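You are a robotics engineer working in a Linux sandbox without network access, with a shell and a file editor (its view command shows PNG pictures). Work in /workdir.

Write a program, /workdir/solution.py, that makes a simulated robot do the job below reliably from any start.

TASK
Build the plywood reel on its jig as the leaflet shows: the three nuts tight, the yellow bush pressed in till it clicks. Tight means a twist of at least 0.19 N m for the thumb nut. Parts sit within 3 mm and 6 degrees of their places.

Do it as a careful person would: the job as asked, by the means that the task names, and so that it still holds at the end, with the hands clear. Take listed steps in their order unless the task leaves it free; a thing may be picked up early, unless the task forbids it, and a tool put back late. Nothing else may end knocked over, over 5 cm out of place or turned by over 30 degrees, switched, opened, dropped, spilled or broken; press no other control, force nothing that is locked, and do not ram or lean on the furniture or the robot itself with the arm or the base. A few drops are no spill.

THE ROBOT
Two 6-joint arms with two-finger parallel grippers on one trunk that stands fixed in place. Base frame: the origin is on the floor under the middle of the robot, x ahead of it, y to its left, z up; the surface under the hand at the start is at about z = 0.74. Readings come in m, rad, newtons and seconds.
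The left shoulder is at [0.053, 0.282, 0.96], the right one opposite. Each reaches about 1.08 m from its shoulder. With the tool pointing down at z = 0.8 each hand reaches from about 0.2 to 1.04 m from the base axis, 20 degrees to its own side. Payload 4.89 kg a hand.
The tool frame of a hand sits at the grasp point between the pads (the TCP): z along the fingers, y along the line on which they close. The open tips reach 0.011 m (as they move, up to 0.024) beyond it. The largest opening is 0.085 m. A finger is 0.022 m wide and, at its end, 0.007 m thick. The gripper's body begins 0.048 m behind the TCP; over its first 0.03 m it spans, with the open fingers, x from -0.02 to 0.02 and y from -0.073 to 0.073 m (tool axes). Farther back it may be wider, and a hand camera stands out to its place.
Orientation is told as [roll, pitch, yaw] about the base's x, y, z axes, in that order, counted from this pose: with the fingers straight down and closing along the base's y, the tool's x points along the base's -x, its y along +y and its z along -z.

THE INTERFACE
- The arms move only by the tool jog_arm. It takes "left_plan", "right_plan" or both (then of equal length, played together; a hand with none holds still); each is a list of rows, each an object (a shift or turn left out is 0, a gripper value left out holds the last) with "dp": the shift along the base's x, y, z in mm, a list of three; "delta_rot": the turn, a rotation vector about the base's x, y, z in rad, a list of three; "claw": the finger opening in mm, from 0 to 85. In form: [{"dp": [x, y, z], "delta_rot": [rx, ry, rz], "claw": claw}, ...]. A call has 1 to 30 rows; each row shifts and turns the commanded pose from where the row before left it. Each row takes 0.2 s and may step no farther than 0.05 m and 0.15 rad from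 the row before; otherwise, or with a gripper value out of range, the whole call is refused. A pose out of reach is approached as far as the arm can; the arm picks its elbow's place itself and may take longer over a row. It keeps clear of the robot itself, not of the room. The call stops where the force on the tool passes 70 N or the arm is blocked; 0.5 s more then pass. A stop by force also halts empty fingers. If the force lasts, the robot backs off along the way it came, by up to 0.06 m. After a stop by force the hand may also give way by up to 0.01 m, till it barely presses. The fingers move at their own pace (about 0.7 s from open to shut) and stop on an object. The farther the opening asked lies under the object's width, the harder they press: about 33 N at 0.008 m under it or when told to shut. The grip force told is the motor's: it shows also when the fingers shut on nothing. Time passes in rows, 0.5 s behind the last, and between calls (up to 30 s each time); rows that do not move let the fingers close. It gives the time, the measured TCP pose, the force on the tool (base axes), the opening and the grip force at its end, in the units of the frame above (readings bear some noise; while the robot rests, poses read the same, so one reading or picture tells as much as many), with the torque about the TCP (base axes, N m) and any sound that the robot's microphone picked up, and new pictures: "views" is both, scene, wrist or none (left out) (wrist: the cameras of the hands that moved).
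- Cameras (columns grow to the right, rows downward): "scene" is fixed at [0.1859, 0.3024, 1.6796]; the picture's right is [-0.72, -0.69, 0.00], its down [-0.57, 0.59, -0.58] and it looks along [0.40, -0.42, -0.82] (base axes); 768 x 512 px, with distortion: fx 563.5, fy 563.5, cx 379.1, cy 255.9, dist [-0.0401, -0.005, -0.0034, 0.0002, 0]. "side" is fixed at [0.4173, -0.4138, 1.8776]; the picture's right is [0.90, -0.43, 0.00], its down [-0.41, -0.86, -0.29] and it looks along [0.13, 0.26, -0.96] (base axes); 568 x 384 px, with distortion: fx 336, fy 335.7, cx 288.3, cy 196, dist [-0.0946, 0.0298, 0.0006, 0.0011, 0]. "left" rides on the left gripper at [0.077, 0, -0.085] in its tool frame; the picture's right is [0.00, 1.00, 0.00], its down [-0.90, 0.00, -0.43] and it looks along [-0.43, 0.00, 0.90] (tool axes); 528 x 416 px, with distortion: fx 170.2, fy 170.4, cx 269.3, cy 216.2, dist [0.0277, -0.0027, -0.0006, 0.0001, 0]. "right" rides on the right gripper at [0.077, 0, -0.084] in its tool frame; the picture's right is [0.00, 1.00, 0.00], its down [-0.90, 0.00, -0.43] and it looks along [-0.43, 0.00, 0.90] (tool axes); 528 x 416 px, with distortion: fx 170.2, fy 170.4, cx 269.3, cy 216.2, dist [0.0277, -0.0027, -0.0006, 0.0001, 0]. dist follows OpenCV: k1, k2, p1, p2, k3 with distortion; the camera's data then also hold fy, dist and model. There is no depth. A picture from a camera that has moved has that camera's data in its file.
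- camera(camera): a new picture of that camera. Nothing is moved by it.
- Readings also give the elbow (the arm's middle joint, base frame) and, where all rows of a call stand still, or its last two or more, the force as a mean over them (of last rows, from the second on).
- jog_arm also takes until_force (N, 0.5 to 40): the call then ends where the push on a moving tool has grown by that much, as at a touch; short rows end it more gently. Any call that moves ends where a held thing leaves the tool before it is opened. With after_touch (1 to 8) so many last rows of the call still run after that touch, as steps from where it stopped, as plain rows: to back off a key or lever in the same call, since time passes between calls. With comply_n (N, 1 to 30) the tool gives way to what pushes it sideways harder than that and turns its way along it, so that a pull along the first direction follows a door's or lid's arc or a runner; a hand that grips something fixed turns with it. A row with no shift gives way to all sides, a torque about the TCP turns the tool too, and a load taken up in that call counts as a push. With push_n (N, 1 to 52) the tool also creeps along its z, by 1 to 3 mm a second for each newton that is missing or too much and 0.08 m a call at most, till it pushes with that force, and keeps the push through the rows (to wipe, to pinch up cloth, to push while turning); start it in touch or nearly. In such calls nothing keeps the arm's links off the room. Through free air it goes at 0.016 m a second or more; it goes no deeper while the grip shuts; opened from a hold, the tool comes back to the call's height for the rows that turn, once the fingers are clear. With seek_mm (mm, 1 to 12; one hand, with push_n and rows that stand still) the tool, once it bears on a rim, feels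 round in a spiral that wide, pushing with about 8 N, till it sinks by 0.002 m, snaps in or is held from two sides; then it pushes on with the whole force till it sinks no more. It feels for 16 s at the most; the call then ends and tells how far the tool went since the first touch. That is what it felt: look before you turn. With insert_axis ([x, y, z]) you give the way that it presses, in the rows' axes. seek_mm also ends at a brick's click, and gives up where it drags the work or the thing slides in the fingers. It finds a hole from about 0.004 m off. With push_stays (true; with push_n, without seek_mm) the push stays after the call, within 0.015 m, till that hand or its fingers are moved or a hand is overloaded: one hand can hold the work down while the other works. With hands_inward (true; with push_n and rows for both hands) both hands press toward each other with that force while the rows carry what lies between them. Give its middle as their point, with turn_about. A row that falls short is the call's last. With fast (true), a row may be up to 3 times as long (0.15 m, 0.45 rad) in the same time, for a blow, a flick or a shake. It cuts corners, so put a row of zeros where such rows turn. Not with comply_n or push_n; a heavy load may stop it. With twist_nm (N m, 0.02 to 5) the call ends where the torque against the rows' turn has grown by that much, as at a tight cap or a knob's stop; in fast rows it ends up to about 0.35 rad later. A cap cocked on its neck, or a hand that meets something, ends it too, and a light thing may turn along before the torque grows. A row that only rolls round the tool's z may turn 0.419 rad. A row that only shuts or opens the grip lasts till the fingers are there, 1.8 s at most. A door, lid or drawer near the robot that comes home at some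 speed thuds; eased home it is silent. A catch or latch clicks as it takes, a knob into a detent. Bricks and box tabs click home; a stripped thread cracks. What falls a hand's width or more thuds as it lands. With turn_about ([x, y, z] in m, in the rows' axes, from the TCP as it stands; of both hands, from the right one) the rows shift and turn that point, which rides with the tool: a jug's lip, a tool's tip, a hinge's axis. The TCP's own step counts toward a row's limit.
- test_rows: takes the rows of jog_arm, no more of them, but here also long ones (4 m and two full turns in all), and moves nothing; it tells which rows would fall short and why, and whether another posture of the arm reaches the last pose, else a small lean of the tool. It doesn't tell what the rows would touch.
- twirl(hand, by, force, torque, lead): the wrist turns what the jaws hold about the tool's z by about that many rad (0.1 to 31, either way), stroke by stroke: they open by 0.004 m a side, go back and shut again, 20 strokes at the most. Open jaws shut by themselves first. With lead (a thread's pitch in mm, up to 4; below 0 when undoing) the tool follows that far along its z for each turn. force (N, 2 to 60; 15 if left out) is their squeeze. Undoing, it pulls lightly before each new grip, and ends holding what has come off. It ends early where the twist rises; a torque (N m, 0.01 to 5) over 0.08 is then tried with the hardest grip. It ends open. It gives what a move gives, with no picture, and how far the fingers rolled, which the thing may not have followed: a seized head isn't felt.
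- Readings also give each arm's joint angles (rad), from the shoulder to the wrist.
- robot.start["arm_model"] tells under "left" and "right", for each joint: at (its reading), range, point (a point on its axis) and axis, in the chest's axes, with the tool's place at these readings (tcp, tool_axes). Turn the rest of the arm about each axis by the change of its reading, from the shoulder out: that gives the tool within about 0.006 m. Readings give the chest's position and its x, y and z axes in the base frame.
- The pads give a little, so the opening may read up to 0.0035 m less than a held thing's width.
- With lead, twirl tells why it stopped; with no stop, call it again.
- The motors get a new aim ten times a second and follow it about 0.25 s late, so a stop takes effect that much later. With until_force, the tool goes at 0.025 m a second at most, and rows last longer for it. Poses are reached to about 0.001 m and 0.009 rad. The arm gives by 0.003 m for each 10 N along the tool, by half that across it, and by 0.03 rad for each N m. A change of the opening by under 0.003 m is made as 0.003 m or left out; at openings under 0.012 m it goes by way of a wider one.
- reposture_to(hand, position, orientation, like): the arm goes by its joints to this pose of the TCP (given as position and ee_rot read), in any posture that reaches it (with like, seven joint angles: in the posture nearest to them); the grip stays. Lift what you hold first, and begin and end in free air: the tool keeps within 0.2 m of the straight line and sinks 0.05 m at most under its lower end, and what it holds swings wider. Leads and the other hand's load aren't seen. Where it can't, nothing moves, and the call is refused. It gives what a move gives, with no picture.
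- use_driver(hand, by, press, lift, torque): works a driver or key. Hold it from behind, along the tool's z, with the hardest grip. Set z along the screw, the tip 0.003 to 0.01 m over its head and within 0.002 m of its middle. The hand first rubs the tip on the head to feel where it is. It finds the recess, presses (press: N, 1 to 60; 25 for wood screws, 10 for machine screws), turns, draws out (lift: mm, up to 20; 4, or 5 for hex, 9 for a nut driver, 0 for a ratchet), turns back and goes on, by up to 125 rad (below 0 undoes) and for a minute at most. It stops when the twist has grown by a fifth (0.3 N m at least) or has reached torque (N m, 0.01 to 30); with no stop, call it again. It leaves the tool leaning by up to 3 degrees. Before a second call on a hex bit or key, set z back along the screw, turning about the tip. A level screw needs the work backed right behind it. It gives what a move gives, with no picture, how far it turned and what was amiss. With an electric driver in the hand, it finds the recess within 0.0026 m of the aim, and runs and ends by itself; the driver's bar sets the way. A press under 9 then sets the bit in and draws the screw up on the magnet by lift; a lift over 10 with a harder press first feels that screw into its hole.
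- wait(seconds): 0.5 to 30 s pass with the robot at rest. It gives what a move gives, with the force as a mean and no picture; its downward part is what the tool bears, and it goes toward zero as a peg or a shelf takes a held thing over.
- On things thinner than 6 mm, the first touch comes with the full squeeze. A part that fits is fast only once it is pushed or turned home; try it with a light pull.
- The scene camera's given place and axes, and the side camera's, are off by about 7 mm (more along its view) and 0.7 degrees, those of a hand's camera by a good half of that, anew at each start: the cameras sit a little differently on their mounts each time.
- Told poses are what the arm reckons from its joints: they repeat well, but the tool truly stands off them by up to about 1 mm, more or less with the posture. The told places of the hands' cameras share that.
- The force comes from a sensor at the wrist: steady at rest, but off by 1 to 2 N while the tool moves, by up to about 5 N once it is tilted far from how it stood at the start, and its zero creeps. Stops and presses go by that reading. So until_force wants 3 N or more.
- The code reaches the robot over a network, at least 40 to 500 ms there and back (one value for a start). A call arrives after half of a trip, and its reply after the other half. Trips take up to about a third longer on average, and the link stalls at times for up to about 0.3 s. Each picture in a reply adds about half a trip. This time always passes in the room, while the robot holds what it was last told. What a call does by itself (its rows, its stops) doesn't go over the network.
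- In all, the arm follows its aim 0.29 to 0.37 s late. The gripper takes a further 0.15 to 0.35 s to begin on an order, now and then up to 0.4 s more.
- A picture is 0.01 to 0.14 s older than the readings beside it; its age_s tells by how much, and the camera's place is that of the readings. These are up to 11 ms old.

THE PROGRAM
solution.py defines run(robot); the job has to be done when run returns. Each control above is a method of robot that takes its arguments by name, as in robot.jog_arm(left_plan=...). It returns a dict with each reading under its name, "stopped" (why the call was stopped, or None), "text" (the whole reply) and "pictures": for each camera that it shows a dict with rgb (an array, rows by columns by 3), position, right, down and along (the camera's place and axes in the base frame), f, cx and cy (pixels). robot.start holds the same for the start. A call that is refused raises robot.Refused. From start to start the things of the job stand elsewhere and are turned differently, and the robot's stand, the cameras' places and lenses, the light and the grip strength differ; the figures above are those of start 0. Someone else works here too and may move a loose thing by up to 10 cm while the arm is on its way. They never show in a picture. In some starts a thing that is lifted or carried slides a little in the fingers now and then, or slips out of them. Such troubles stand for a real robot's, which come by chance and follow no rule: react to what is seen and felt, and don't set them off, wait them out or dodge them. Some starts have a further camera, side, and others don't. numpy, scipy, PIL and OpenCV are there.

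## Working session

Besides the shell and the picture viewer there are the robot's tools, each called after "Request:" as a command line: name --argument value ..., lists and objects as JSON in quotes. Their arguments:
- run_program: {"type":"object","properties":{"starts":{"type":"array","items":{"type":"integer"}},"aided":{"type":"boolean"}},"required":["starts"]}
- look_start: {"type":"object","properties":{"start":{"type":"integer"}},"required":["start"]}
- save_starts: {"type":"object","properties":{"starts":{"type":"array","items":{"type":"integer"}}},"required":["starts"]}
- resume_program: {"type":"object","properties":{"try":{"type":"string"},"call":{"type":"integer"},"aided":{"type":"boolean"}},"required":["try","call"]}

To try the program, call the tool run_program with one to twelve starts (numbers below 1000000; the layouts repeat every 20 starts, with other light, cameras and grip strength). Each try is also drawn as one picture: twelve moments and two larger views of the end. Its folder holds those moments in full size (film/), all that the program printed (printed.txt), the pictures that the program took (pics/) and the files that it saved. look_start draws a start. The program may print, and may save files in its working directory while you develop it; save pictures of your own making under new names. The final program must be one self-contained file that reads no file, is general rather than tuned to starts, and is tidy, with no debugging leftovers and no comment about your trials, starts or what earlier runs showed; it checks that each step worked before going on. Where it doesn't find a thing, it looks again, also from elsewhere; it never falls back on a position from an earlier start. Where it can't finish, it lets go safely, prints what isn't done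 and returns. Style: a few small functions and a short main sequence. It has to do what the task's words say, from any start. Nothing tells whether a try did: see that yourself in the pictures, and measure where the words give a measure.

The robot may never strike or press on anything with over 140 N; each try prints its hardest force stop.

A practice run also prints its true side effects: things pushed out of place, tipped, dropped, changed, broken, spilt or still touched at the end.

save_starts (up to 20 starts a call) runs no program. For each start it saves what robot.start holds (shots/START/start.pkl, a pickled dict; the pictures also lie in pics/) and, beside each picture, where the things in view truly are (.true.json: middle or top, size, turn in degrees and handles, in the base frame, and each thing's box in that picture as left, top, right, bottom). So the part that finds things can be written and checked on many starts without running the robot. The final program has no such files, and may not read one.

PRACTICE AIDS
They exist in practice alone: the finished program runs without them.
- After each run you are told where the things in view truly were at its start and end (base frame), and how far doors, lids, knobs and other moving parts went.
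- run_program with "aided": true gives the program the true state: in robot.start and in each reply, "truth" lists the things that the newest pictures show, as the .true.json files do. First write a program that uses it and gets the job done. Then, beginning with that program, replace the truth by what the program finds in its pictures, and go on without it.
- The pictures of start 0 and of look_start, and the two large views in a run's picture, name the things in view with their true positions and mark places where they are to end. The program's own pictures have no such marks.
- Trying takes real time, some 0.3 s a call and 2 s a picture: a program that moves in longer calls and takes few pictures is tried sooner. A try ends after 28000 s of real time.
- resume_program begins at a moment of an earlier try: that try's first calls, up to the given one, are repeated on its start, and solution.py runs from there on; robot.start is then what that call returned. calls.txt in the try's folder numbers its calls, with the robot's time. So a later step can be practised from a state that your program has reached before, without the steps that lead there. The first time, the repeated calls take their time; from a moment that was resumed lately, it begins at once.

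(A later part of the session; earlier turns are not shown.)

Request:
run_program --starts '[168,169,170,171,172,173,174,175,176,177,178,179]'

```text
start 168: the program ran to its end; ended at 1497 s after 437 calls; force stops 0; side effects: none; picture: runs/033_start168/film.png
truly, at the start (base frame, m): barrel stave middle [0.673, 0.295, 0.796], turned 0.0 degrees; barrel stave middle [0.673, 0.195, 0.796], turned 0.0 degrees; barrel stave middle [0.735, 0.295, 0.796], turned 0.0 degrees; barrel stave middle [0.735, 0.195, 0.796], turned 0.0 degrees; barrel stave middle [0.797, 0.295, 0.796], turned 0.0 degrees; barrel stave middle [0.797, 0.195, 0.796], turned 0.0 degrees; arbor tube middle [0.707, 0.378, 0.79], turned -51.0 degrees; upper reel flange middle [0.753, -0.367, 0.759], turned -64.0 degrees; thumb nut middle [0.552, -0.186, 0.75], turned 129.0 degrees; thumb nut middle [0.55, -0.273, 0.75], turned 44.0 degrees; thumb nut middle [0.557, -0.141, 0.75], turned -88.0 degrees; arbor bush middle [0.64, 0.113, 0.752], turned 118.0 degrees; lower reel flange middle [0.725, -0.05, 0.818], turned -90.0 degrees
truly, at the end (base frame, m): barrel stave middle [0.667, -0.017, 0.806], turned 151.0 degrees; barrel stave middle [0.781, -0.017, 0.806], turned 30.0 degrees; barrel stave middle [0.724, 0.016, 0.806], turned 91.0 degrees; barrel stave middle [0.724, -0.116, 0.806], turned -90.0 degrees; barrel stave middle [0.667, -0.083, 0.806], turned -150.0 degrees; barrel stave middle [0.782, -0.084, 0.806], turned -30.0 degrees; arbor tube middle [0.725, -0.05, 0.806], turned -47.0 degrees; upper reel flange middle [0.725, -0.05, 0.869], turned -90.0 degrees; thumb nut middle [0.697, -0.003, 0.878], turned 91.0 degrees; thumb nut middle [0.697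, -0.098, 0.878], turned -12.0 degrees; thumb nut middle [0.78, -0.05, 0.878], turned -146.0 degrees; arbor bush middle [0.725, -0.05, 0.886], turned -137.0 degrees
The reel is built.

start 169: the program ran to its end; ended at 1441 s after 403 calls; force stops 0; side effects: none; picture: runs/033_start169/film.png
truly, at the start (base frame, m): barrel stave middle [0.623, 0.195, 0.796], turned 0.0 degrees; barrel stave middle [0.623, 0.095, 0.796], turned 0.0 degrees; barrel stave middle [0.685, 0.195, 0.796], turned 0.0 degrees; barrel stave middle [0.685, 0.095, 0.796], turned 0.0 degrees; barrel stave middle [0.747, 0.195, 0.796], turned 0.0 degrees; barrel stave middle [0.747, 0.095, 0.796], turned 0.0 degrees; arbor tube middle [0.503, -0.079, 0.79], turned 90.0 degrees; upper reel flange middle [0.714, -0.425, 0.759], turned 94.0 degrees; thumb nut middle [0.485, -0.29, 0.75], turned 113.0 degrees; thumb nut middle [0.53, -0.529, 0.75], turned -20.0 degrees; thumb nut middle [0.506, -0.419, 0.75], turned -118.0 degrees; arbor bush middle [0.806, 0.208, 0.752], turned 130.0 degrees; lower reel flange middle [0.675, -0.15, 0.818], turned -90.0 degrees
truly, at the end (base frame, m): barrel stave middle [0.618, -0.117, 0.806], turned 150.0 degrees; barrel stave middle [0.733, -0.117, 0.806], turned 30.0 degrees; barrel stave middle [0.675, -0.083, 0.806], turned 90.0 degrees; barrel stave middle [0.676, -0.216, 0.806], turned -89.0 degrees; barrel stave middle [0.618, -0.183, 0.806], turned -150.0 degrees; barrel stave middle [0.732, -0.183, 0.806], turned -30.0 degrees; arbor tube middle [0.676, -0.15, 0.806], turned 97.0 degrees; upper reel flange middle [0.676, -0.15, 0.869], turned 150.0 degrees; thumb nut middle [0.73, -0.15, 0.878], turned 102.0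 degrees; thumb nut middle [0.648, -0.197, 0.878], turned -83.0 degrees; thumb nut middle [0.648, -0.102, 0.878], turned -179.0 degrees; arbor bush middle [0.676, -0.15, 0.886], turned 130.0 degrees
The reel is built.

start 170: the program ran to its end; ended at 1330 s after 397 calls; force stops 0; side effects: none; picture: runs/033_start170/film.png
truly, at the start (base frame, m): barrel stave middle [0.673, 0.295, 0.796], turned 0.0 degrees; barrel stave middle [0.673, 0.195, 0.796], turned 0.0 degrees; barrel stave middle [0.735, 0.295, 0.796], turned 0.0 degrees; barrel stave middle [0.735, 0.195, 0.796], turned 0.0 degrees; barrel stave middle [0.797, 0.295, 0.796], turned 0.0 degrees; barrel stave middle [0.797, 0.195, 0.796], turned 0.0 degrees; arbor tube middle [0.583, 0.393, 0.79], turned 91.0 degrees; upper reel flange middle [0.793, -0.389, 0.759], turned -163.0 degrees; thumb nut middle [0.559, -0.296, 0.75], turned -105.0 degrees; thumb nut middle [0.555, -0.447, 0.75], turned 57.0 degrees; thumb nut middle [0.566, -0.186, 0.75], turned -116.0 degrees; arbor bush middle [0.559, 0.125, 0.752], turned -141.0 degrees; lower reel flange middle [0.725, -0.05, 0.818], turned -90.0 degrees
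truly, at the end (base frame, m): barrel stave middle [0.667, -0.017, 0.806], turned 151.0 degrees; barrel stave middle [0.782, -0.017, 0.806], turned 31.0 degrees; barrel stave middle [0.725, 0.016, 0.806], turned 90.0 degrees; barrel stave middle [0.724, -0.116, 0.806], turned -90.0 degrees; barrel stave middle [0.667, -0.083, 0.806], turned -150.0 degrees; barrel stave middle [0.782, -0.083, 0.806], turned -30.0 degrees; arbor tube middle [0.725, -0.05, 0.806], turned 91.0 degrees; upper reel flange middle [0.724, -0.051, 0.869], turned 150.0 degrees; thumb nut middle [0.697, -0.003, 0.878], turned -161.0 degrees; thumb nut middle [0.697, -0.098, 0.878], turned 13.0 degrees; thumb nut middle [0.78, -0.05, 0.878], turned -127.0 degrees; arbor bush middle [0.724, -0.051, 0.886], turned -141.0 degrees
The reel is built.

start 171: the program ran to its end; ended at 1424 s after 421 calls; force stops 0; side effects: none; picture: runs/033_start171/film.png
truly, at the start (base frame, m): barrel stave middle [0.573, 0.195, 0.796], turned 0.0 degrees; barrel stave middle [0.573, 0.095, 0.796], turned 0.0 degrees; barrel stave middle [0.635, 0.195, 0.796], turned 0.0 degrees; barrel stave middle [0.635, 0.095, 0.796], turned 0.0 degrees; barrel stave middle [0.697, 0.195, 0.796], turned 0.0 degrees; barrel stave middle [0.697, 0.095, 0.796], turned 0.0 degrees; arbor tube middle [0.495, 0.036, 0.79], turned -40.0 degrees; upper reel flange middle [0.687, -0.45, 0.759], turned 164.0 degrees; thumb nut middle [0.45, -0.536, 0.75], turned 66.0 degrees; thumb nut middle [0.456, -0.183, 0.75], turned 52.0 degrees; thumb nut middle [0.462, -0.324, 0.75], turned -55.0 degrees; arbor bush middle [0.453, -0.083, 0.752], turned 2.0 degrees; lower reel flange middle [0.625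, -0.15, 0.818], turned -90.0 degrees; leaflet middle [0.961, -0.23, 0.873], turned -88.0 degrees
truly, at the end (base frame, m): barrel stave middle [0.567, -0.118, 0.806], turned 150.0 degrees; barrel stave middle [0.681, -0.118, 0.806], turned 30.0 degrees; barrel stave middle [0.624, -0.084, 0.806], turned 90.0 degrees; barrel stave middle [0.624, -0.217, 0.806], turned -90.0 degrees; barrel stave middle [0.567, -0.183, 0.806], turned -151.0 degrees; barrel stave middle [0.681, -0.184, 0.806], turned -30.0 degrees; arbor tube middle [0.624, -0.151, 0.806], turned -41.0 degrees; upper reel flange middle [0.624, -0.151, 0.869], turned 150.0 degrees; thumb nut middle [0.597, -0.103, 0.878], turned 46.0 degrees; thumb nut middle [0.597, -0.198, 0.878], turned -7.0 degrees; thumb nut middle [0.679, -0.151, 0.878], turned -69.0 degrees; arbor bush middle [0.624, -0.151, 0.886], turned -9.0 degrees
The reel is built.

start 172: the program ran to its end; ended at 1738 s after 549 calls; force stops 0; side effects: dm tube on the floor; picture: runs/033_start172/film.png
truly, at the start (base frame, m): barrel stave middle [0.573, 0.295, 0.796], turned 0.0 degrees; barrel stave middle [0.573, 0.195, 0.796], turned 0.0 degrees; barrel stave middle [0.635, 0.295, 0.796], turned 0.0 degrees; barrel stave middle [0.635, 0.195, 0.796], turned 0.0 degrees; barrel stave middle [0.697, 0.295, 0.796], turned 0.0 degrees; barrel stave middle [0.697, 0.195, 0.796], turned 0.0 degrees; arbor tube middle [0.521, 0.314, 0.79], turned 177.0 degrees; upper reel flange middle [0.683, -0.398, 0.759], turned -109.0 degrees; thumb nut middle [0.444, -0.186, 0.75], turned 42.0 degrees; thumb nut middle [0.463, -0.086, 0.75], turned 67.0 degrees; thumb nut middle [0.483, -0.317, 0.75],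 turned 118.0 degrees; arbor bush middle [0.492, 0.163, 0.752], turned 90.0 degrees; lower reel flange middle [0.625, -0.05, 0.818], turned -90.0 degrees
truly, at the end (base frame, m): barrel stave middle [0.573, 0.295, 0.796], turned 0.0 degrees; barrel stave middle [0.573, 0.195, 0.796], turned 0.0 degrees; barrel stave middle [0.635, 0.295, 0.796], turned 0.0 degrees; barrel stave middle [0.635, 0.195, 0.796], turned 0.0 degrees; barrel stave middle [0.697, 0.295, 0.796], turned 0.0 degrees; barrel stave middle [0.697, 0.195, 0.796], turned 0.0 degrees; arbor tube middle [0.127, 0.282, 0.016], turned 91.0 degrees; upper reel flange middle [0.683, -0.398, 0.759], turned -109.0 degrees; thumb nut middle [0.444, -0.186, 0.75], turned 42.0 degrees; thumb nut middle [0.463, -0.086, 0.75], turned 67.0 degrees; thumb nut middle [0.483, -0.317, 0.75], turned 118.0 degrees; arbor bush middle [0.492, 0.163, 0.752], turned 90.0 degrees
Stopped: no tube is found that a hand can take to its place
Not done: mount tube, mount stave 1, mount stave 2, mount stave 3, mount stave 4, mount stave 5, mount stave 6, inspect stave 6, mount upper flange, mount nut 1, mount nut 2, mount nut 3, tighten nut 1, tighten nut 2, tighten nut 3, mount bush, press bush

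start 173: the program ran to its end; ended at 1397 s after 442 calls; force stops 0; side effects: none; picture: runs/033_start173/film.png
truly, at the start (base frame, m): barrel stave middle [0.573, 0.295, 0.796], turned 0.0 degrees; barrel stave middle [0.573, 0.195, 0.796], turned 0.0 degrees; barrel stave middle [0.635, 0.295, 0.796], turned 0.0 degrees; barrel stave middle [0.635, 0.195, 0.796], turned 0.0 degrees; barrel stave middle [0.697, 0.295, 0.796], turned 0.0 degrees; barrel stave middle [0.697, 0.195, 0.796], turned 0.0 degrees; arbor tube middle [0.58, 0.114, 0.79], turned -54.0 degrees; upper reel flange middle [0.785, -0.421, 0.759], turned 177.0 degrees; thumb nut middle [0.461, -0.036, 0.75], turned 13.0 degrees; thumb nut middle [0.549, -0.231, 0.75], turned 129.0 degrees; thumb nut middle [0.601, -0.202, 0.751], turned 90.0 degrees; arbor bush middle [0.493, 0.227, 0.752], turned -170.0 degrees; lower reel flange middle [0.625, -0.05, 0.818], turned -90.0 degrees
truly, at the end (base frame, m): barrel stave middle [0.567, -0.017, 0.806], turned 151.0 degrees; barrel stave middle [0.682, -0.016, 0.806], turned 31.0 degrees; barrel stave middle [0.624, 0.017, 0.806], turned 90.0 degrees; barrel stave middle [0.625, -0.115, 0.806], turned -90.0 degrees; barrel stave middle [0.567, -0.082, 0.806], turned -151.0 degrees; barrel stave middle [0.682, -0.082, 0.806], turned -30.0 degrees; arbor tube middle [0.625, -0.05, 0.806], turned -8.0 degrees; upper reel flange middle [0.626, -0.05, 0.869], turned 150.0 degrees; thumb nut middle [0.597, -0.097, 0.878], turned -30.0 degrees; thumb nut middle [0.68, -0.05, 0.878], turned 92.0 degrees; thumb nut middle [0.597, -0.002, 0.878], turned 132.0 degrees; arbor bush middle [0.626, -0.05, 0.886], turned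 -168.0 degrees
The reel is built.

start 174: the program ran to its end; ended at 1394 s after 431 calls; force stops 0; side effects: none; picture: runs/033_start174/film.png
truly, at the start (base frame, m): barrel stave middle [0.573, 0.195, 0.796], turned 0.0 degrees; barrel stave middle [0.573, 0.095, 0.796], turned 0.0 degrees; barrel stave middle [0.635, 0.195, 0.796], turned 0.0 degrees; barrel stave middle [0.635, 0.095, 0.796], turned 0.0 degrees; barrel stave middle [0.697, 0.195, 0.796], turned 0.0 degrees; barrel stave middle [0.697, 0.095, 0.796], turned 0.0 degrees; arbor tube middle [0.464, 0.244, 0.79], turned 101.0 degrees; upper reel flange middle [0.647, -0.574, 0.759], turned 4.0 degrees; thumb nut middle [0.449, -0.108, 0.75], turned 63.0 degrees; thumb nut middle [0.484, -0.343, 0.75], turned -70.0 degrees; thumb nut middle [0.727, -0.33, 0.75], turned 137.0 degrees; arbor bush middle [0.593, 0.01, 0.752], turned 173.0 degrees; lower reel flange middle [0.625, -0.15, 0.818], turned -90.0 degrees
truly, at the end (base frame, m): barrel stave middle [0.567, -0.117, 0.806], turned 150.0 degrees; barrel stave middle [0.682, -0.117, 0.806], turned 30.0 degrees; barrel stave middle [0.625, -0.083, 0.806], turned 90.0 degrees; barrel stave middle [0.625, -0.216, 0.806], turned -90.0 degrees; barrel stave middle [0.568, -0.183, 0.806], turned -150.0 degrees; barrel stave middle [0.683, -0.182, 0.806], turned -30.0 degrees; arbor tube middle [0.625, -0.15, 0.806], turned 103.0 degrees; upper reel flange middle [0.625, -0.15, 0.869], turned 30.0 degrees; thumb nut middle [0.598, -0.197, 0.878], turned 76.0 degrees; thumb nut middle [0.598, -0.102, 0.878], turned -114.0 degrees; thumb nut middle [0.68, -0.15, 0.878], turned 106.0 degrees; arbor bush middle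 [0.625, -0.15, 0.886], turned 86.0 degrees
The reel is built.

start 175: the program ran to its end; ended at 1463 s after 421 calls; force stops 0; side effects: none; picture: runs/033_start175/film.png
truly, at the start (base frame, m): barrel stave middle [0.723, 0.295, 0.796], turned 0.0 degrees; barrel stave middle [0.723, 0.195, 0.796], turned 0.0 degrees; barrel stave middle [0.785, 0.295, 0.796], turned 0.0 degrees; barrel stave middle [0.785, 0.195, 0.796], turned 0.0 degrees; barrel stave middle [0.847, 0.295, 0.796], turned 0.0 degrees; barrel stave middle [0.847, 0.195, 0.796], turned 0.0 degrees; arbor tube middle [0.791, 0.107, 0.79], turned -66.0 degrees; upper reel flange middle [0.841, -0.334, 0.759], turned -171.0 degrees; thumb nut middle [0.6, -0.085, 0.75], turned -176.0 degrees; thumb nut middle [0.637, -0.273, 0.75], turned 64.0 degrees; thumb nut middle [0.657, -0.359, 0.75], turned 10.0 degrees; arbor bush middle [0.637, 0.343, 0.752], turned 178.0 degrees; lower reel flange middle [0.775, -0.05, 0.818], turned -90.0 degrees
truly, at the end (base frame, m): barrel stave middle [0.718, -0.017, 0.806], turned 150.0 degrees; barrel stave middle [0.833, -0.083, 0.806], turned -30.0 degrees; barrel stave middle [0.775, 0.015, 0.806], turned 90.0 degrees; barrel stave middle [0.832, -0.017, 0.806], turned 30.0 degrees; barrel stave middle [0.717, -0.083, 0.806], turned -150.0 degrees; barrel stave middle [0.774, -0.117, 0.806], turned -90.0 degrees; arbor tube middle [0.775, -0.05, 0.806], turned -66.0 degrees; upper reel flange middle [0.775, -0.05, 0.869], turned 150.0 degrees; thumb nut middle [0.748, -0.098, 0.878], turned 125.0 degrees; thumb nut middle [0.83, -0.05, 0.878], turned 52.0 degrees; thumb nut middle [0.748, -0.003, 0.878], turned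 -44.0 degrees; arbor bush middle [0.775, -0.05, 0.886], turned 178.0 degrees
The reel is built.

start 176: the program ran to its end; ended at 1385 s after 437 calls; force stops 0; side effects: none; picture: runs/033_start176/film.png
truly, at the start (base frame, m): barrel stave middle [0.673, 0.295, 0.796], turned 0.0 degrees; barrel stave middle [0.673, 0.195, 0.796], turned 0.0 degrees; barrel stave middle [0.735, 0.295, 0.796], turned 0.0 degrees; barrel stave middle [0.735, 0.195, 0.796], turned 0.0 degrees; barrel stave middle [0.797, 0.295, 0.796], turned 0.0 degrees; barrel stave middle [0.797, 0.195, 0.796], turned 0.0 degrees; arbor tube middle [0.594, 0.204, 0.79], turned -144.0 degrees; upper reel flange middle [0.672, -0.426, 0.759], turned 172.0 degrees; thumb nut middle [0.561, -0.137, 0.75], turned -167.0 degrees; thumb nut middle [0.565, -0.089, 0.75], turned -120.0 degrees; thumb nut middle [0.639, -0.22, 0.75], turned -32.0 degrees; arbor bush middle [0.586, 0.112, 0.752], turned -174.0 degrees; lower reel flange middle [0.725, -0.05, 0.818], turned -90.0 degrees; leaflet middle [1.01, 0.014, 0.873], turned -78.0 degrees
truly, at the end (base frame, m): barrel stave middle [0.668, -0.018, 0.806], turned 151.0 degrees; barrel stave middle [0.782, -0.018, 0.806], turned 30.0 degrees; barrel stave middle [0.725, 0.016, 0.806], turned 91.0 degrees; barrel stave middle [0.725, -0.117, 0.806], turned -91.0 degrees; barrel stave middle [0.668, -0.084, 0.806], turned -151.0 degrees; barrel stave middle [0.783, -0.084, 0.806], turned -30.0 degrees; arbor tube middle [0.725, -0.051, 0.806], turned -140.0 degrees; upper reel flange middle [0.725, -0.051, 0.869], turned 150.0 degrees; thumb nut middle [0.78, -0.051, 0.878], turned -163.0 degrees; thumb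 nut middle [0.698, -0.099, 0.878], turned 160.0 degrees; thumb nut middle [0.698, -0.003, 0.878], turned -142.0 degrees; arbor bush middle [0.725, -0.051, 0.886], turned -173.0 degrees
The reel is built.

start 177: the program ran to its end; ended at 920 s after 395 calls; force stops 0; side effects: none; picture: runs/033_start177/film.png
truly, at the start (base frame, m): barrel stave middle [0.573, 0.295, 0.796], turned 0.0 degrees; barrel stave middle [0.573, 0.195, 0.796], turned 0.0 degrees; barrel stave middle [0.635, 0.295, 0.796], turned 0.0 degrees; barrel stave middle [0.635, 0.195, 0.796], turned 0.0 degrees; barrel stave middle [0.697, 0.295, 0.796], turned 0.0 degrees; barrel stave middle [0.697, 0.195, 0.796], turned 0.0 degrees; arbor tube middle [0.569, 0.398, 0.79], turned -136.0 degrees; upper reel flange middle [0.652, -0.432, 0.759], turned 100.0 degrees; thumb nut middle [0.45, -0.102, 0.75], turned -113.0 degrees; thumb nut middle [0.623, -0.211, 0.75], turned -78.0 degrees; thumb nut middle [0.429, -0.465, 0.75], turned -110.0 degrees; arbor bush middle [0.769, 0.156, 0.752], turned -42.0 degrees; lower reel flange middle [0.625, -0.05, 0.818], turned -90.0 degrees
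truly, at the end (base frame, m): barrel stave middle [0.759, 0.021, 0.766], turned -176.0 degrees; barrel stave middle [0.664, -0.004, 0.771], turned -104.0 degrees; barrel stave middle [0.549, 0.455, 0.79], turned 91.0 degrees; barrel stave middle [0.681, -0.084, 0.806], turned -30.0 degrees; barrel stave middle [0.624, -0.116, 0.806], turned -90.0 degrees; barrel stave middle [0.799, 0.032, 0.749], turned -2.0 degrees; arbor tube middle [0.624, -0.051, 0.806], turned -137.0 degrees; upper reel flange middle [0.652, -0.432, 0.759], turned 100.0 degrees; thumb nut middle [0.45, -0.102, 0.75], turned -113.0 degrees; thumb nut middle [0.623, -0.211, 0.75], turned -78.0 degrees; thumb nut middle [0.429, -0.465, 0.75], turned -110.0 degrees; arbor bush middle [0.769, 0.156, 0.752], turned -42.0 degrees
Stopped: the stave does not go into its seat
Not done: mount stave 3, mount stave 4, mount stave 5, mount stave 6, inspect stave 6, mount upper flange, mount nut 1, mount nut 2, mount nut 3, tighten nut 1, tighten nut 2, tighten nut 3, mount bush, press bush

start 178: the program ran to its end; ended at 1490 s after 436 calls; force stops 0; side effects: none; picture: runs/033_start178/film.png
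truly, at the start (base frame, m): barrel stave middle [0.623, 0.345, 0.796], turned 0.0 degrees; barrel stave middle [0.623, 0.245, 0.796], turned 0.0 degrees; barrel stave middle [0.685, 0.345, 0.796], turned 0.0 degrees; barrel stave middle [0.685, 0.245, 0.796], turned 0.0 degrees; barrel stave middle [0.747, 0.345, 0.796], turned 0.0 degrees; barrel stave middle [0.747, 0.245, 0.796], turned 0.0 degrees; arbor tube middle [0.537, 0.338, 0.79], turned 42.0 degrees; upper reel flange middle [0.719, -0.434, 0.759], turned 12.0 degrees; thumb nut middle [0.645, -0.182, 0.75], turned 3.0 degrees; thumb nut middle [0.617, -0.25, 0.75], turned -158.0 degrees; thumb nut middle [0.502, 0.051, 0.75], turned -99.0 degrees; arbor bush middle [0.599, 0.168, 0.752], turned -25.0 degrees; lower reel flange middle [0.675, 0.0, 0.818], turned -90.0 degrees
truly, at the end (base frame, m): barrel stave middle [0.617, 0.033, 0.806], turned 149.0 degrees; barrel stave middle [0.732, 0.034, 0.806], turned 31.0 degrees; barrel stave middle [0.674, 0.066, 0.806], turned 90.0 degrees; barrel stave middle [0.675, -0.066, 0.806], turned -90.0 degrees; barrel stave middle [0.617, -0.033, 0.806], turned -150.0 degrees; barrel stave middle [0.732, -0.033, 0.806], turned -30.0 degrees; arbor tube middle [0.675, 0.0, 0.806], turned 43.0 degrees; upper reel flange middle [0.675, 0.001, 0.869], turned 30.0 degrees; thumb nut middle [0.73, 0.0, 0.878], turned -72.0 degrees; thumb nut middle [0.647, 0.048, 0.878], turned 178.0 degrees; thumb nut middle [0.647, -0.047, 0.878], turned -112.0 degrees; arbor bush middle [0.675, 0.001, 0.887], turned 80.0 degrees
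The reel is built.

start 179: the program ran to its end; ended at 1744 s after 563 calls; force stops 0; side effects: none; picture: runs/033_start179/film.png
truly, at the start (base frame, m): barrel stave middle [0.623, 0.345, 0.796], turned 0.0 degrees; barrel stave middle [0.623, 0.245, 0.796], turned 0.0 degrees; barrel stave middle [0.685, 0.345, 0.796], turned 0.0 degrees; barrel stave middle [0.685, 0.245, 0.796], turned 0.0 degrees; barrel stave middle [0.747, 0.345, 0.796], turned 0.0 degrees; barrel stave middle [0.747, 0.245, 0.796], turned 0.0 degrees; arbor tube middle [0.515, 0.044, 0.79], turned -56.0 degrees; upper reel flange middle [0.745, -0.34, 0.759], turned -77.0 degrees; thumb nut middle [0.514, -0.151, 0.75], turned 40.0 degrees; thumb nut middle [0.549, -0.295, 0.75], turned -64.0 degrees; thumb nut middle [0.506, -0.216, 0.75], turned -50.0 degrees; arbor bush middle [0.608, 0.434, 0.752], turned -20.0 degrees; lower reel flange middle [0.675, 0.0, 0.818], turned -90.0 degrees; leaflet middle [0.983, 0.122, 0.873], turned -97.0 degrees
truly, at the end (base frame, m): barrel stave middle [0.618, 0.033, 0.806], turned 150.0 degrees; barrel stave middle [0.733, 0.033, 0.806], turned 30.0 degrees; barrel stave middle [0.675, 0.066, 0.806], turned 90.0 degrees; barrel stave middle [0.676, -0.066, 0.806], turned -90.0 degrees; barrel stave middle [0.619, -0.033, 0.806], turned -150.0 degrees; barrel stave middle [0.733, -0.033, 0.806], turned -30.0 degrees; arbor tube middle [0.676, 0.0, 0.806], turned -61.0 degrees; upper reel flange middle [0.675, 0.0, 0.869], turned -90.0 degrees; thumb nut middle [0.731, 0.0, 0.878], turned -10.0 degrees; thumb nut middle [0.648, 0.047, 0.878], turned -69.0 degrees; thumb nut middle [0.648, -0.048, 0.878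], turned 30.0 degrees; arbor bush middle [0.675, 0.0, 0.886], turned 41.0 degrees
The reel is built.
```

```bash
cd /workdir; cat tmp/calls.py; cat tmp/v.py; ls runs/033_start172 runs/033_start177
```

```text
import sys,pickle,numpy as np
d=pickle.load(open('/workdir/runs/'+sys.argv[1]+'/log.pkl','rb')); a,b=int(sys.argv[2]),int(sys.argv[3]); name=sys.argv[4] if len(sys.argv)>4 else None
for i,(n,kw,r) in enumerate(d['calls'],1):
    if a<=i<=b:
        side=kw.get('hand') or ('left' if 'left_plan' in kw else 'right'); rows=kw.get(side+'_plan',[])
        f=lambda v,k=1,p=1:' '.join('%.*f'%(p,x*k) for x in v)
        print(i,side[0],n[:3],len(rows),{k:v for k,v in kw.items() if 'plan' not in k and k!='hand'} or '','p',f(r[side+'_position'],1000),'r',f(r[side+'_ee_rot'],57.3),'o %.1f'%(r[side+'_opening']*1000),'F',f(r[side+'_wrist_force']),r.get('heard') or '',(r['stopped'] or '')[:45],
          [(f(t['centre'],1000,0),t['tilt']) for t in r.get('truth',[]) if name and name in t['name']] or '')
exec(open('/workdir/tmp/off.py').read())
R=Run(sys.argv[1]); box=None if 'full' in sys.argv else (134,110,404,380)
ns=[int(a) for a in sys.argv[2:] if a.isdigit()]
sheet([R.img(n,box,500 if box is None else 400) for n in ns],min(len(ns),3))
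runs/033_start172:
calls.txt
film
film.png
pics
printed.txt
solution.py

runs/033_start177:
calls.txt
film
film.png
pics
printed.txt
solution.py
```

View /workdir/runs/033_start172/film.png

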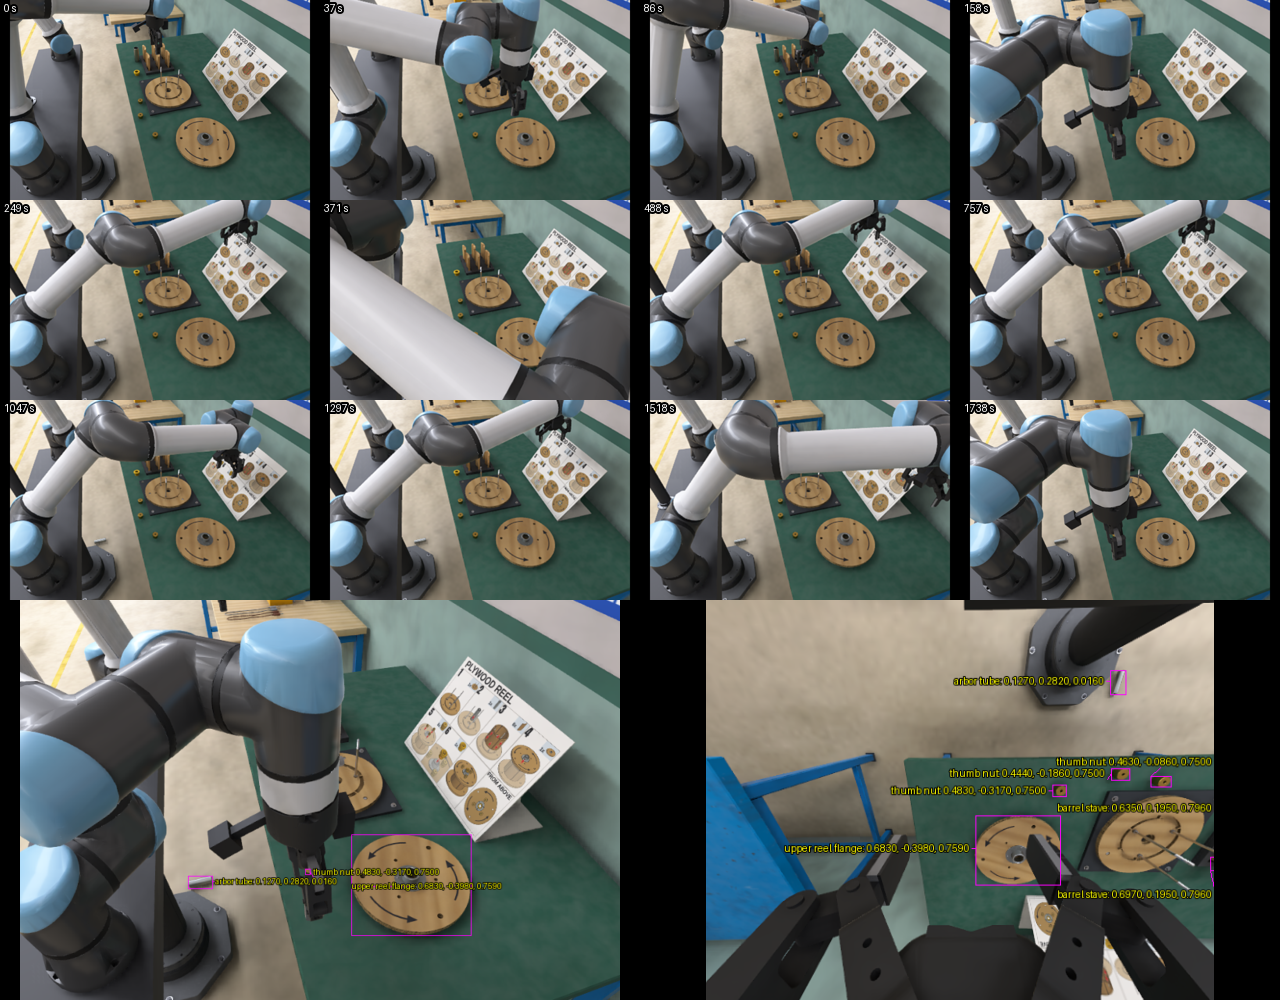

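View /workdir/runs/033_start177/film.png

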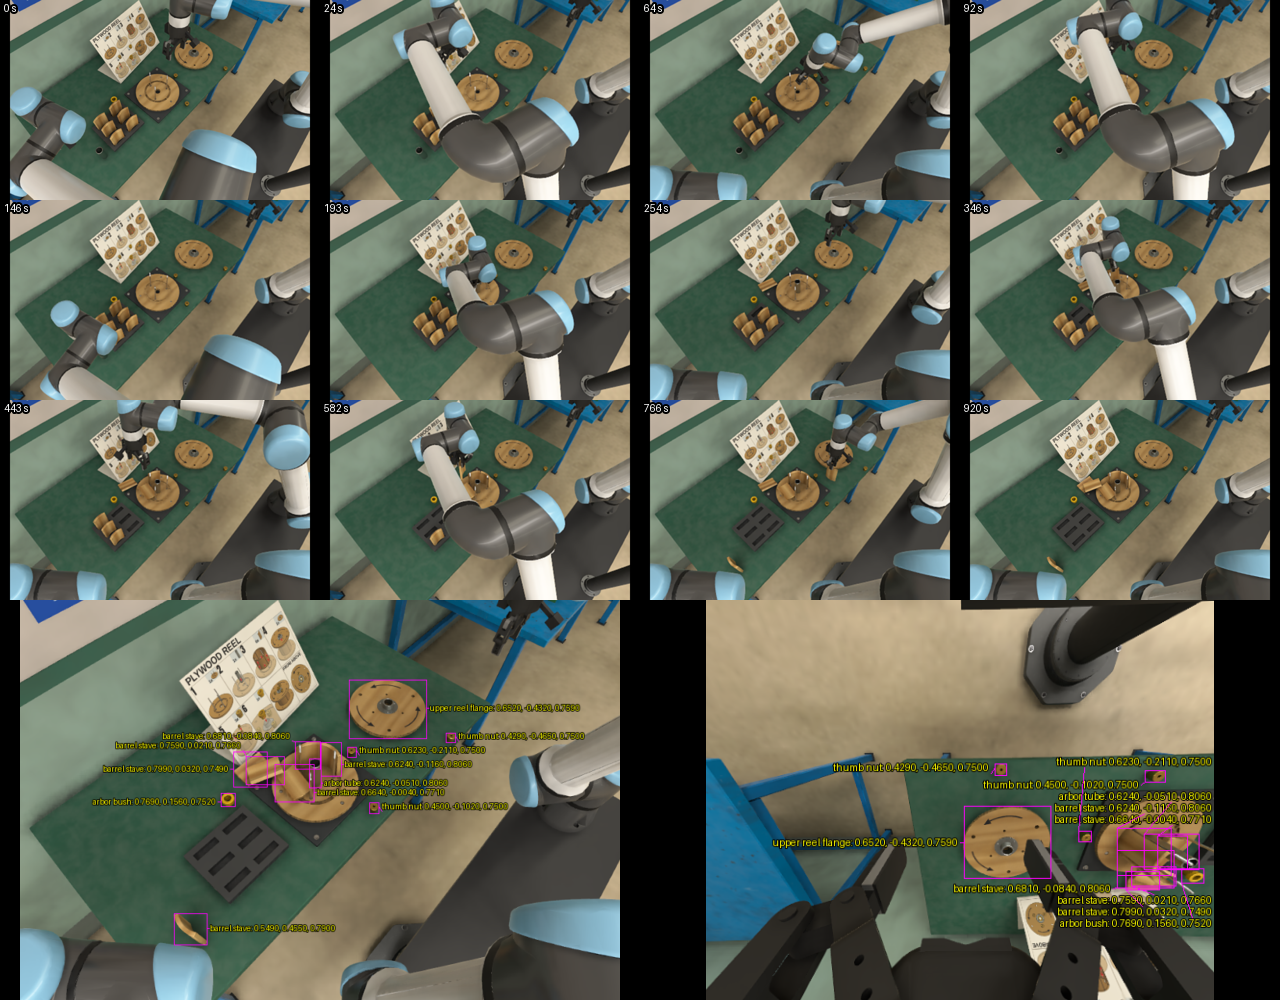

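```bash
cd /workdir; sed -n 1,75p runs/033_start172/calls.txt | cut -c1-200; ls runs/033_start172/pics | head -60 | tr '\n' ' '
```

```text
1 1.3 s jog_arm
2 5.4 s jog_arm
3 7.1 s jog_arm
4 8.4 s jog_arm
5 9.5 s jog_arm
6 12.0 s jog_arm
7 13.1 s jog_arm
8 15.5 s jog_arm
9 16.6 s jog_arm
10 19.1 s jog_arm
11 20.2 s jog_arm
12 23.6 s jog_arm
13 25.5 s jog_arm
14 26.9 s jog_arm
15 31.2 s jog_arm
16 34.1 s jog_arm
17 36.1 s jog_arm
18 37.2 s jog_arm
19 39.7 s jog_arm
20 40.8 s jog_arm
21 43.1 s jog_arm
22 44.2 s jog_arm
23 46.8 s jog_arm
24 47.9 s jog_arm
25 50.4 s jog_arm
26 51.5 s jog_arm
27 65.2 s jog_arm
28 66.5 s jog_arm
29 67.6 s jog_arm
30 69.2 s jog_arm
31 70.9 s jog_arm
32 72.0 s jog_arm
33 76.5 s jog_arm
34 77.7 s jog_arm
35 78.8 s jog_arm
36 86.0 s jog_arm
37 87.1 s jog_arm
38 91.7 s jog_arm
39 95.8 s jog_arm
40 101.5 s jog_arm
41 103.0 s jog_arm
42 104.9 s jog_arm
43 106.6 s jog_arm
44 108.1 s jog_arm
45 109.3 s jog_arm
46 113.9 s jog_arm
47 115.0 s jog_arm
48 116.1 s jog_arm
49 123.3 s jog_arm
50 124.4 s jog_arm
51 158.4 s jog_arm
52 160.0 s jog_arm
53 161.1 s jog_arm
54 162.4 s jog_arm
55 165.0 s jog_arm
56 166.1 s jog_arm
57 168.0 s jog_arm
58 170.9 s jog_arm
59 172.3 s jog_arm
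60 174.1 s jog_arm
61 175.4 s jog_arm
62 177.7 s jog_arm
63 178.8 s jog_arm
64 181.4 s jog_arm
65 182.5 s jog_arm
66 184.8 s jog_arm
67 185.9 s jog_arm
68 188.4 s jog_arm
69 189.5 s jog_arm
70 192.1 s jog_arm
71 193.2 s jog_arm
72 194.6 s jog_arm
73 198.9 s jog_arm
74 201.2 s jog_arm
75 202.3 s jog_arm
000_left.json 000_left.png 000_right.json 000_right.png 000_scene.json 000_scene.png 000_side.json 000_side.png 006_left.json 006_left.png 009_left.json 009_left.png 011_left.json 011_left.png 014_left.json 014_left.png 016_left.json 016_left.png 023_right.json 023_right.png 026_right.json 026_right.png 029_right.json 029_right.png 031_right.json 031_right.png 034_right.json 034_right.png 038_right.json 038_right.png 042_right.json 042_right.png 046_right.json 046_right.png 049_right.json 049_right.png 056_left.json 056_left.png 060_left.json 060_left.png 064_left.json 064_left.png 067_left.json 067_left.png 071_left.json 071_left.png 074_left.json 074_left.png 083_left.json 083_left.png 085_left.json 085_left.png 087_left.json 087_left.png 090_left.json 090_left.png 092_left.json 092_left.png 098_right.json 098_right.png 
```

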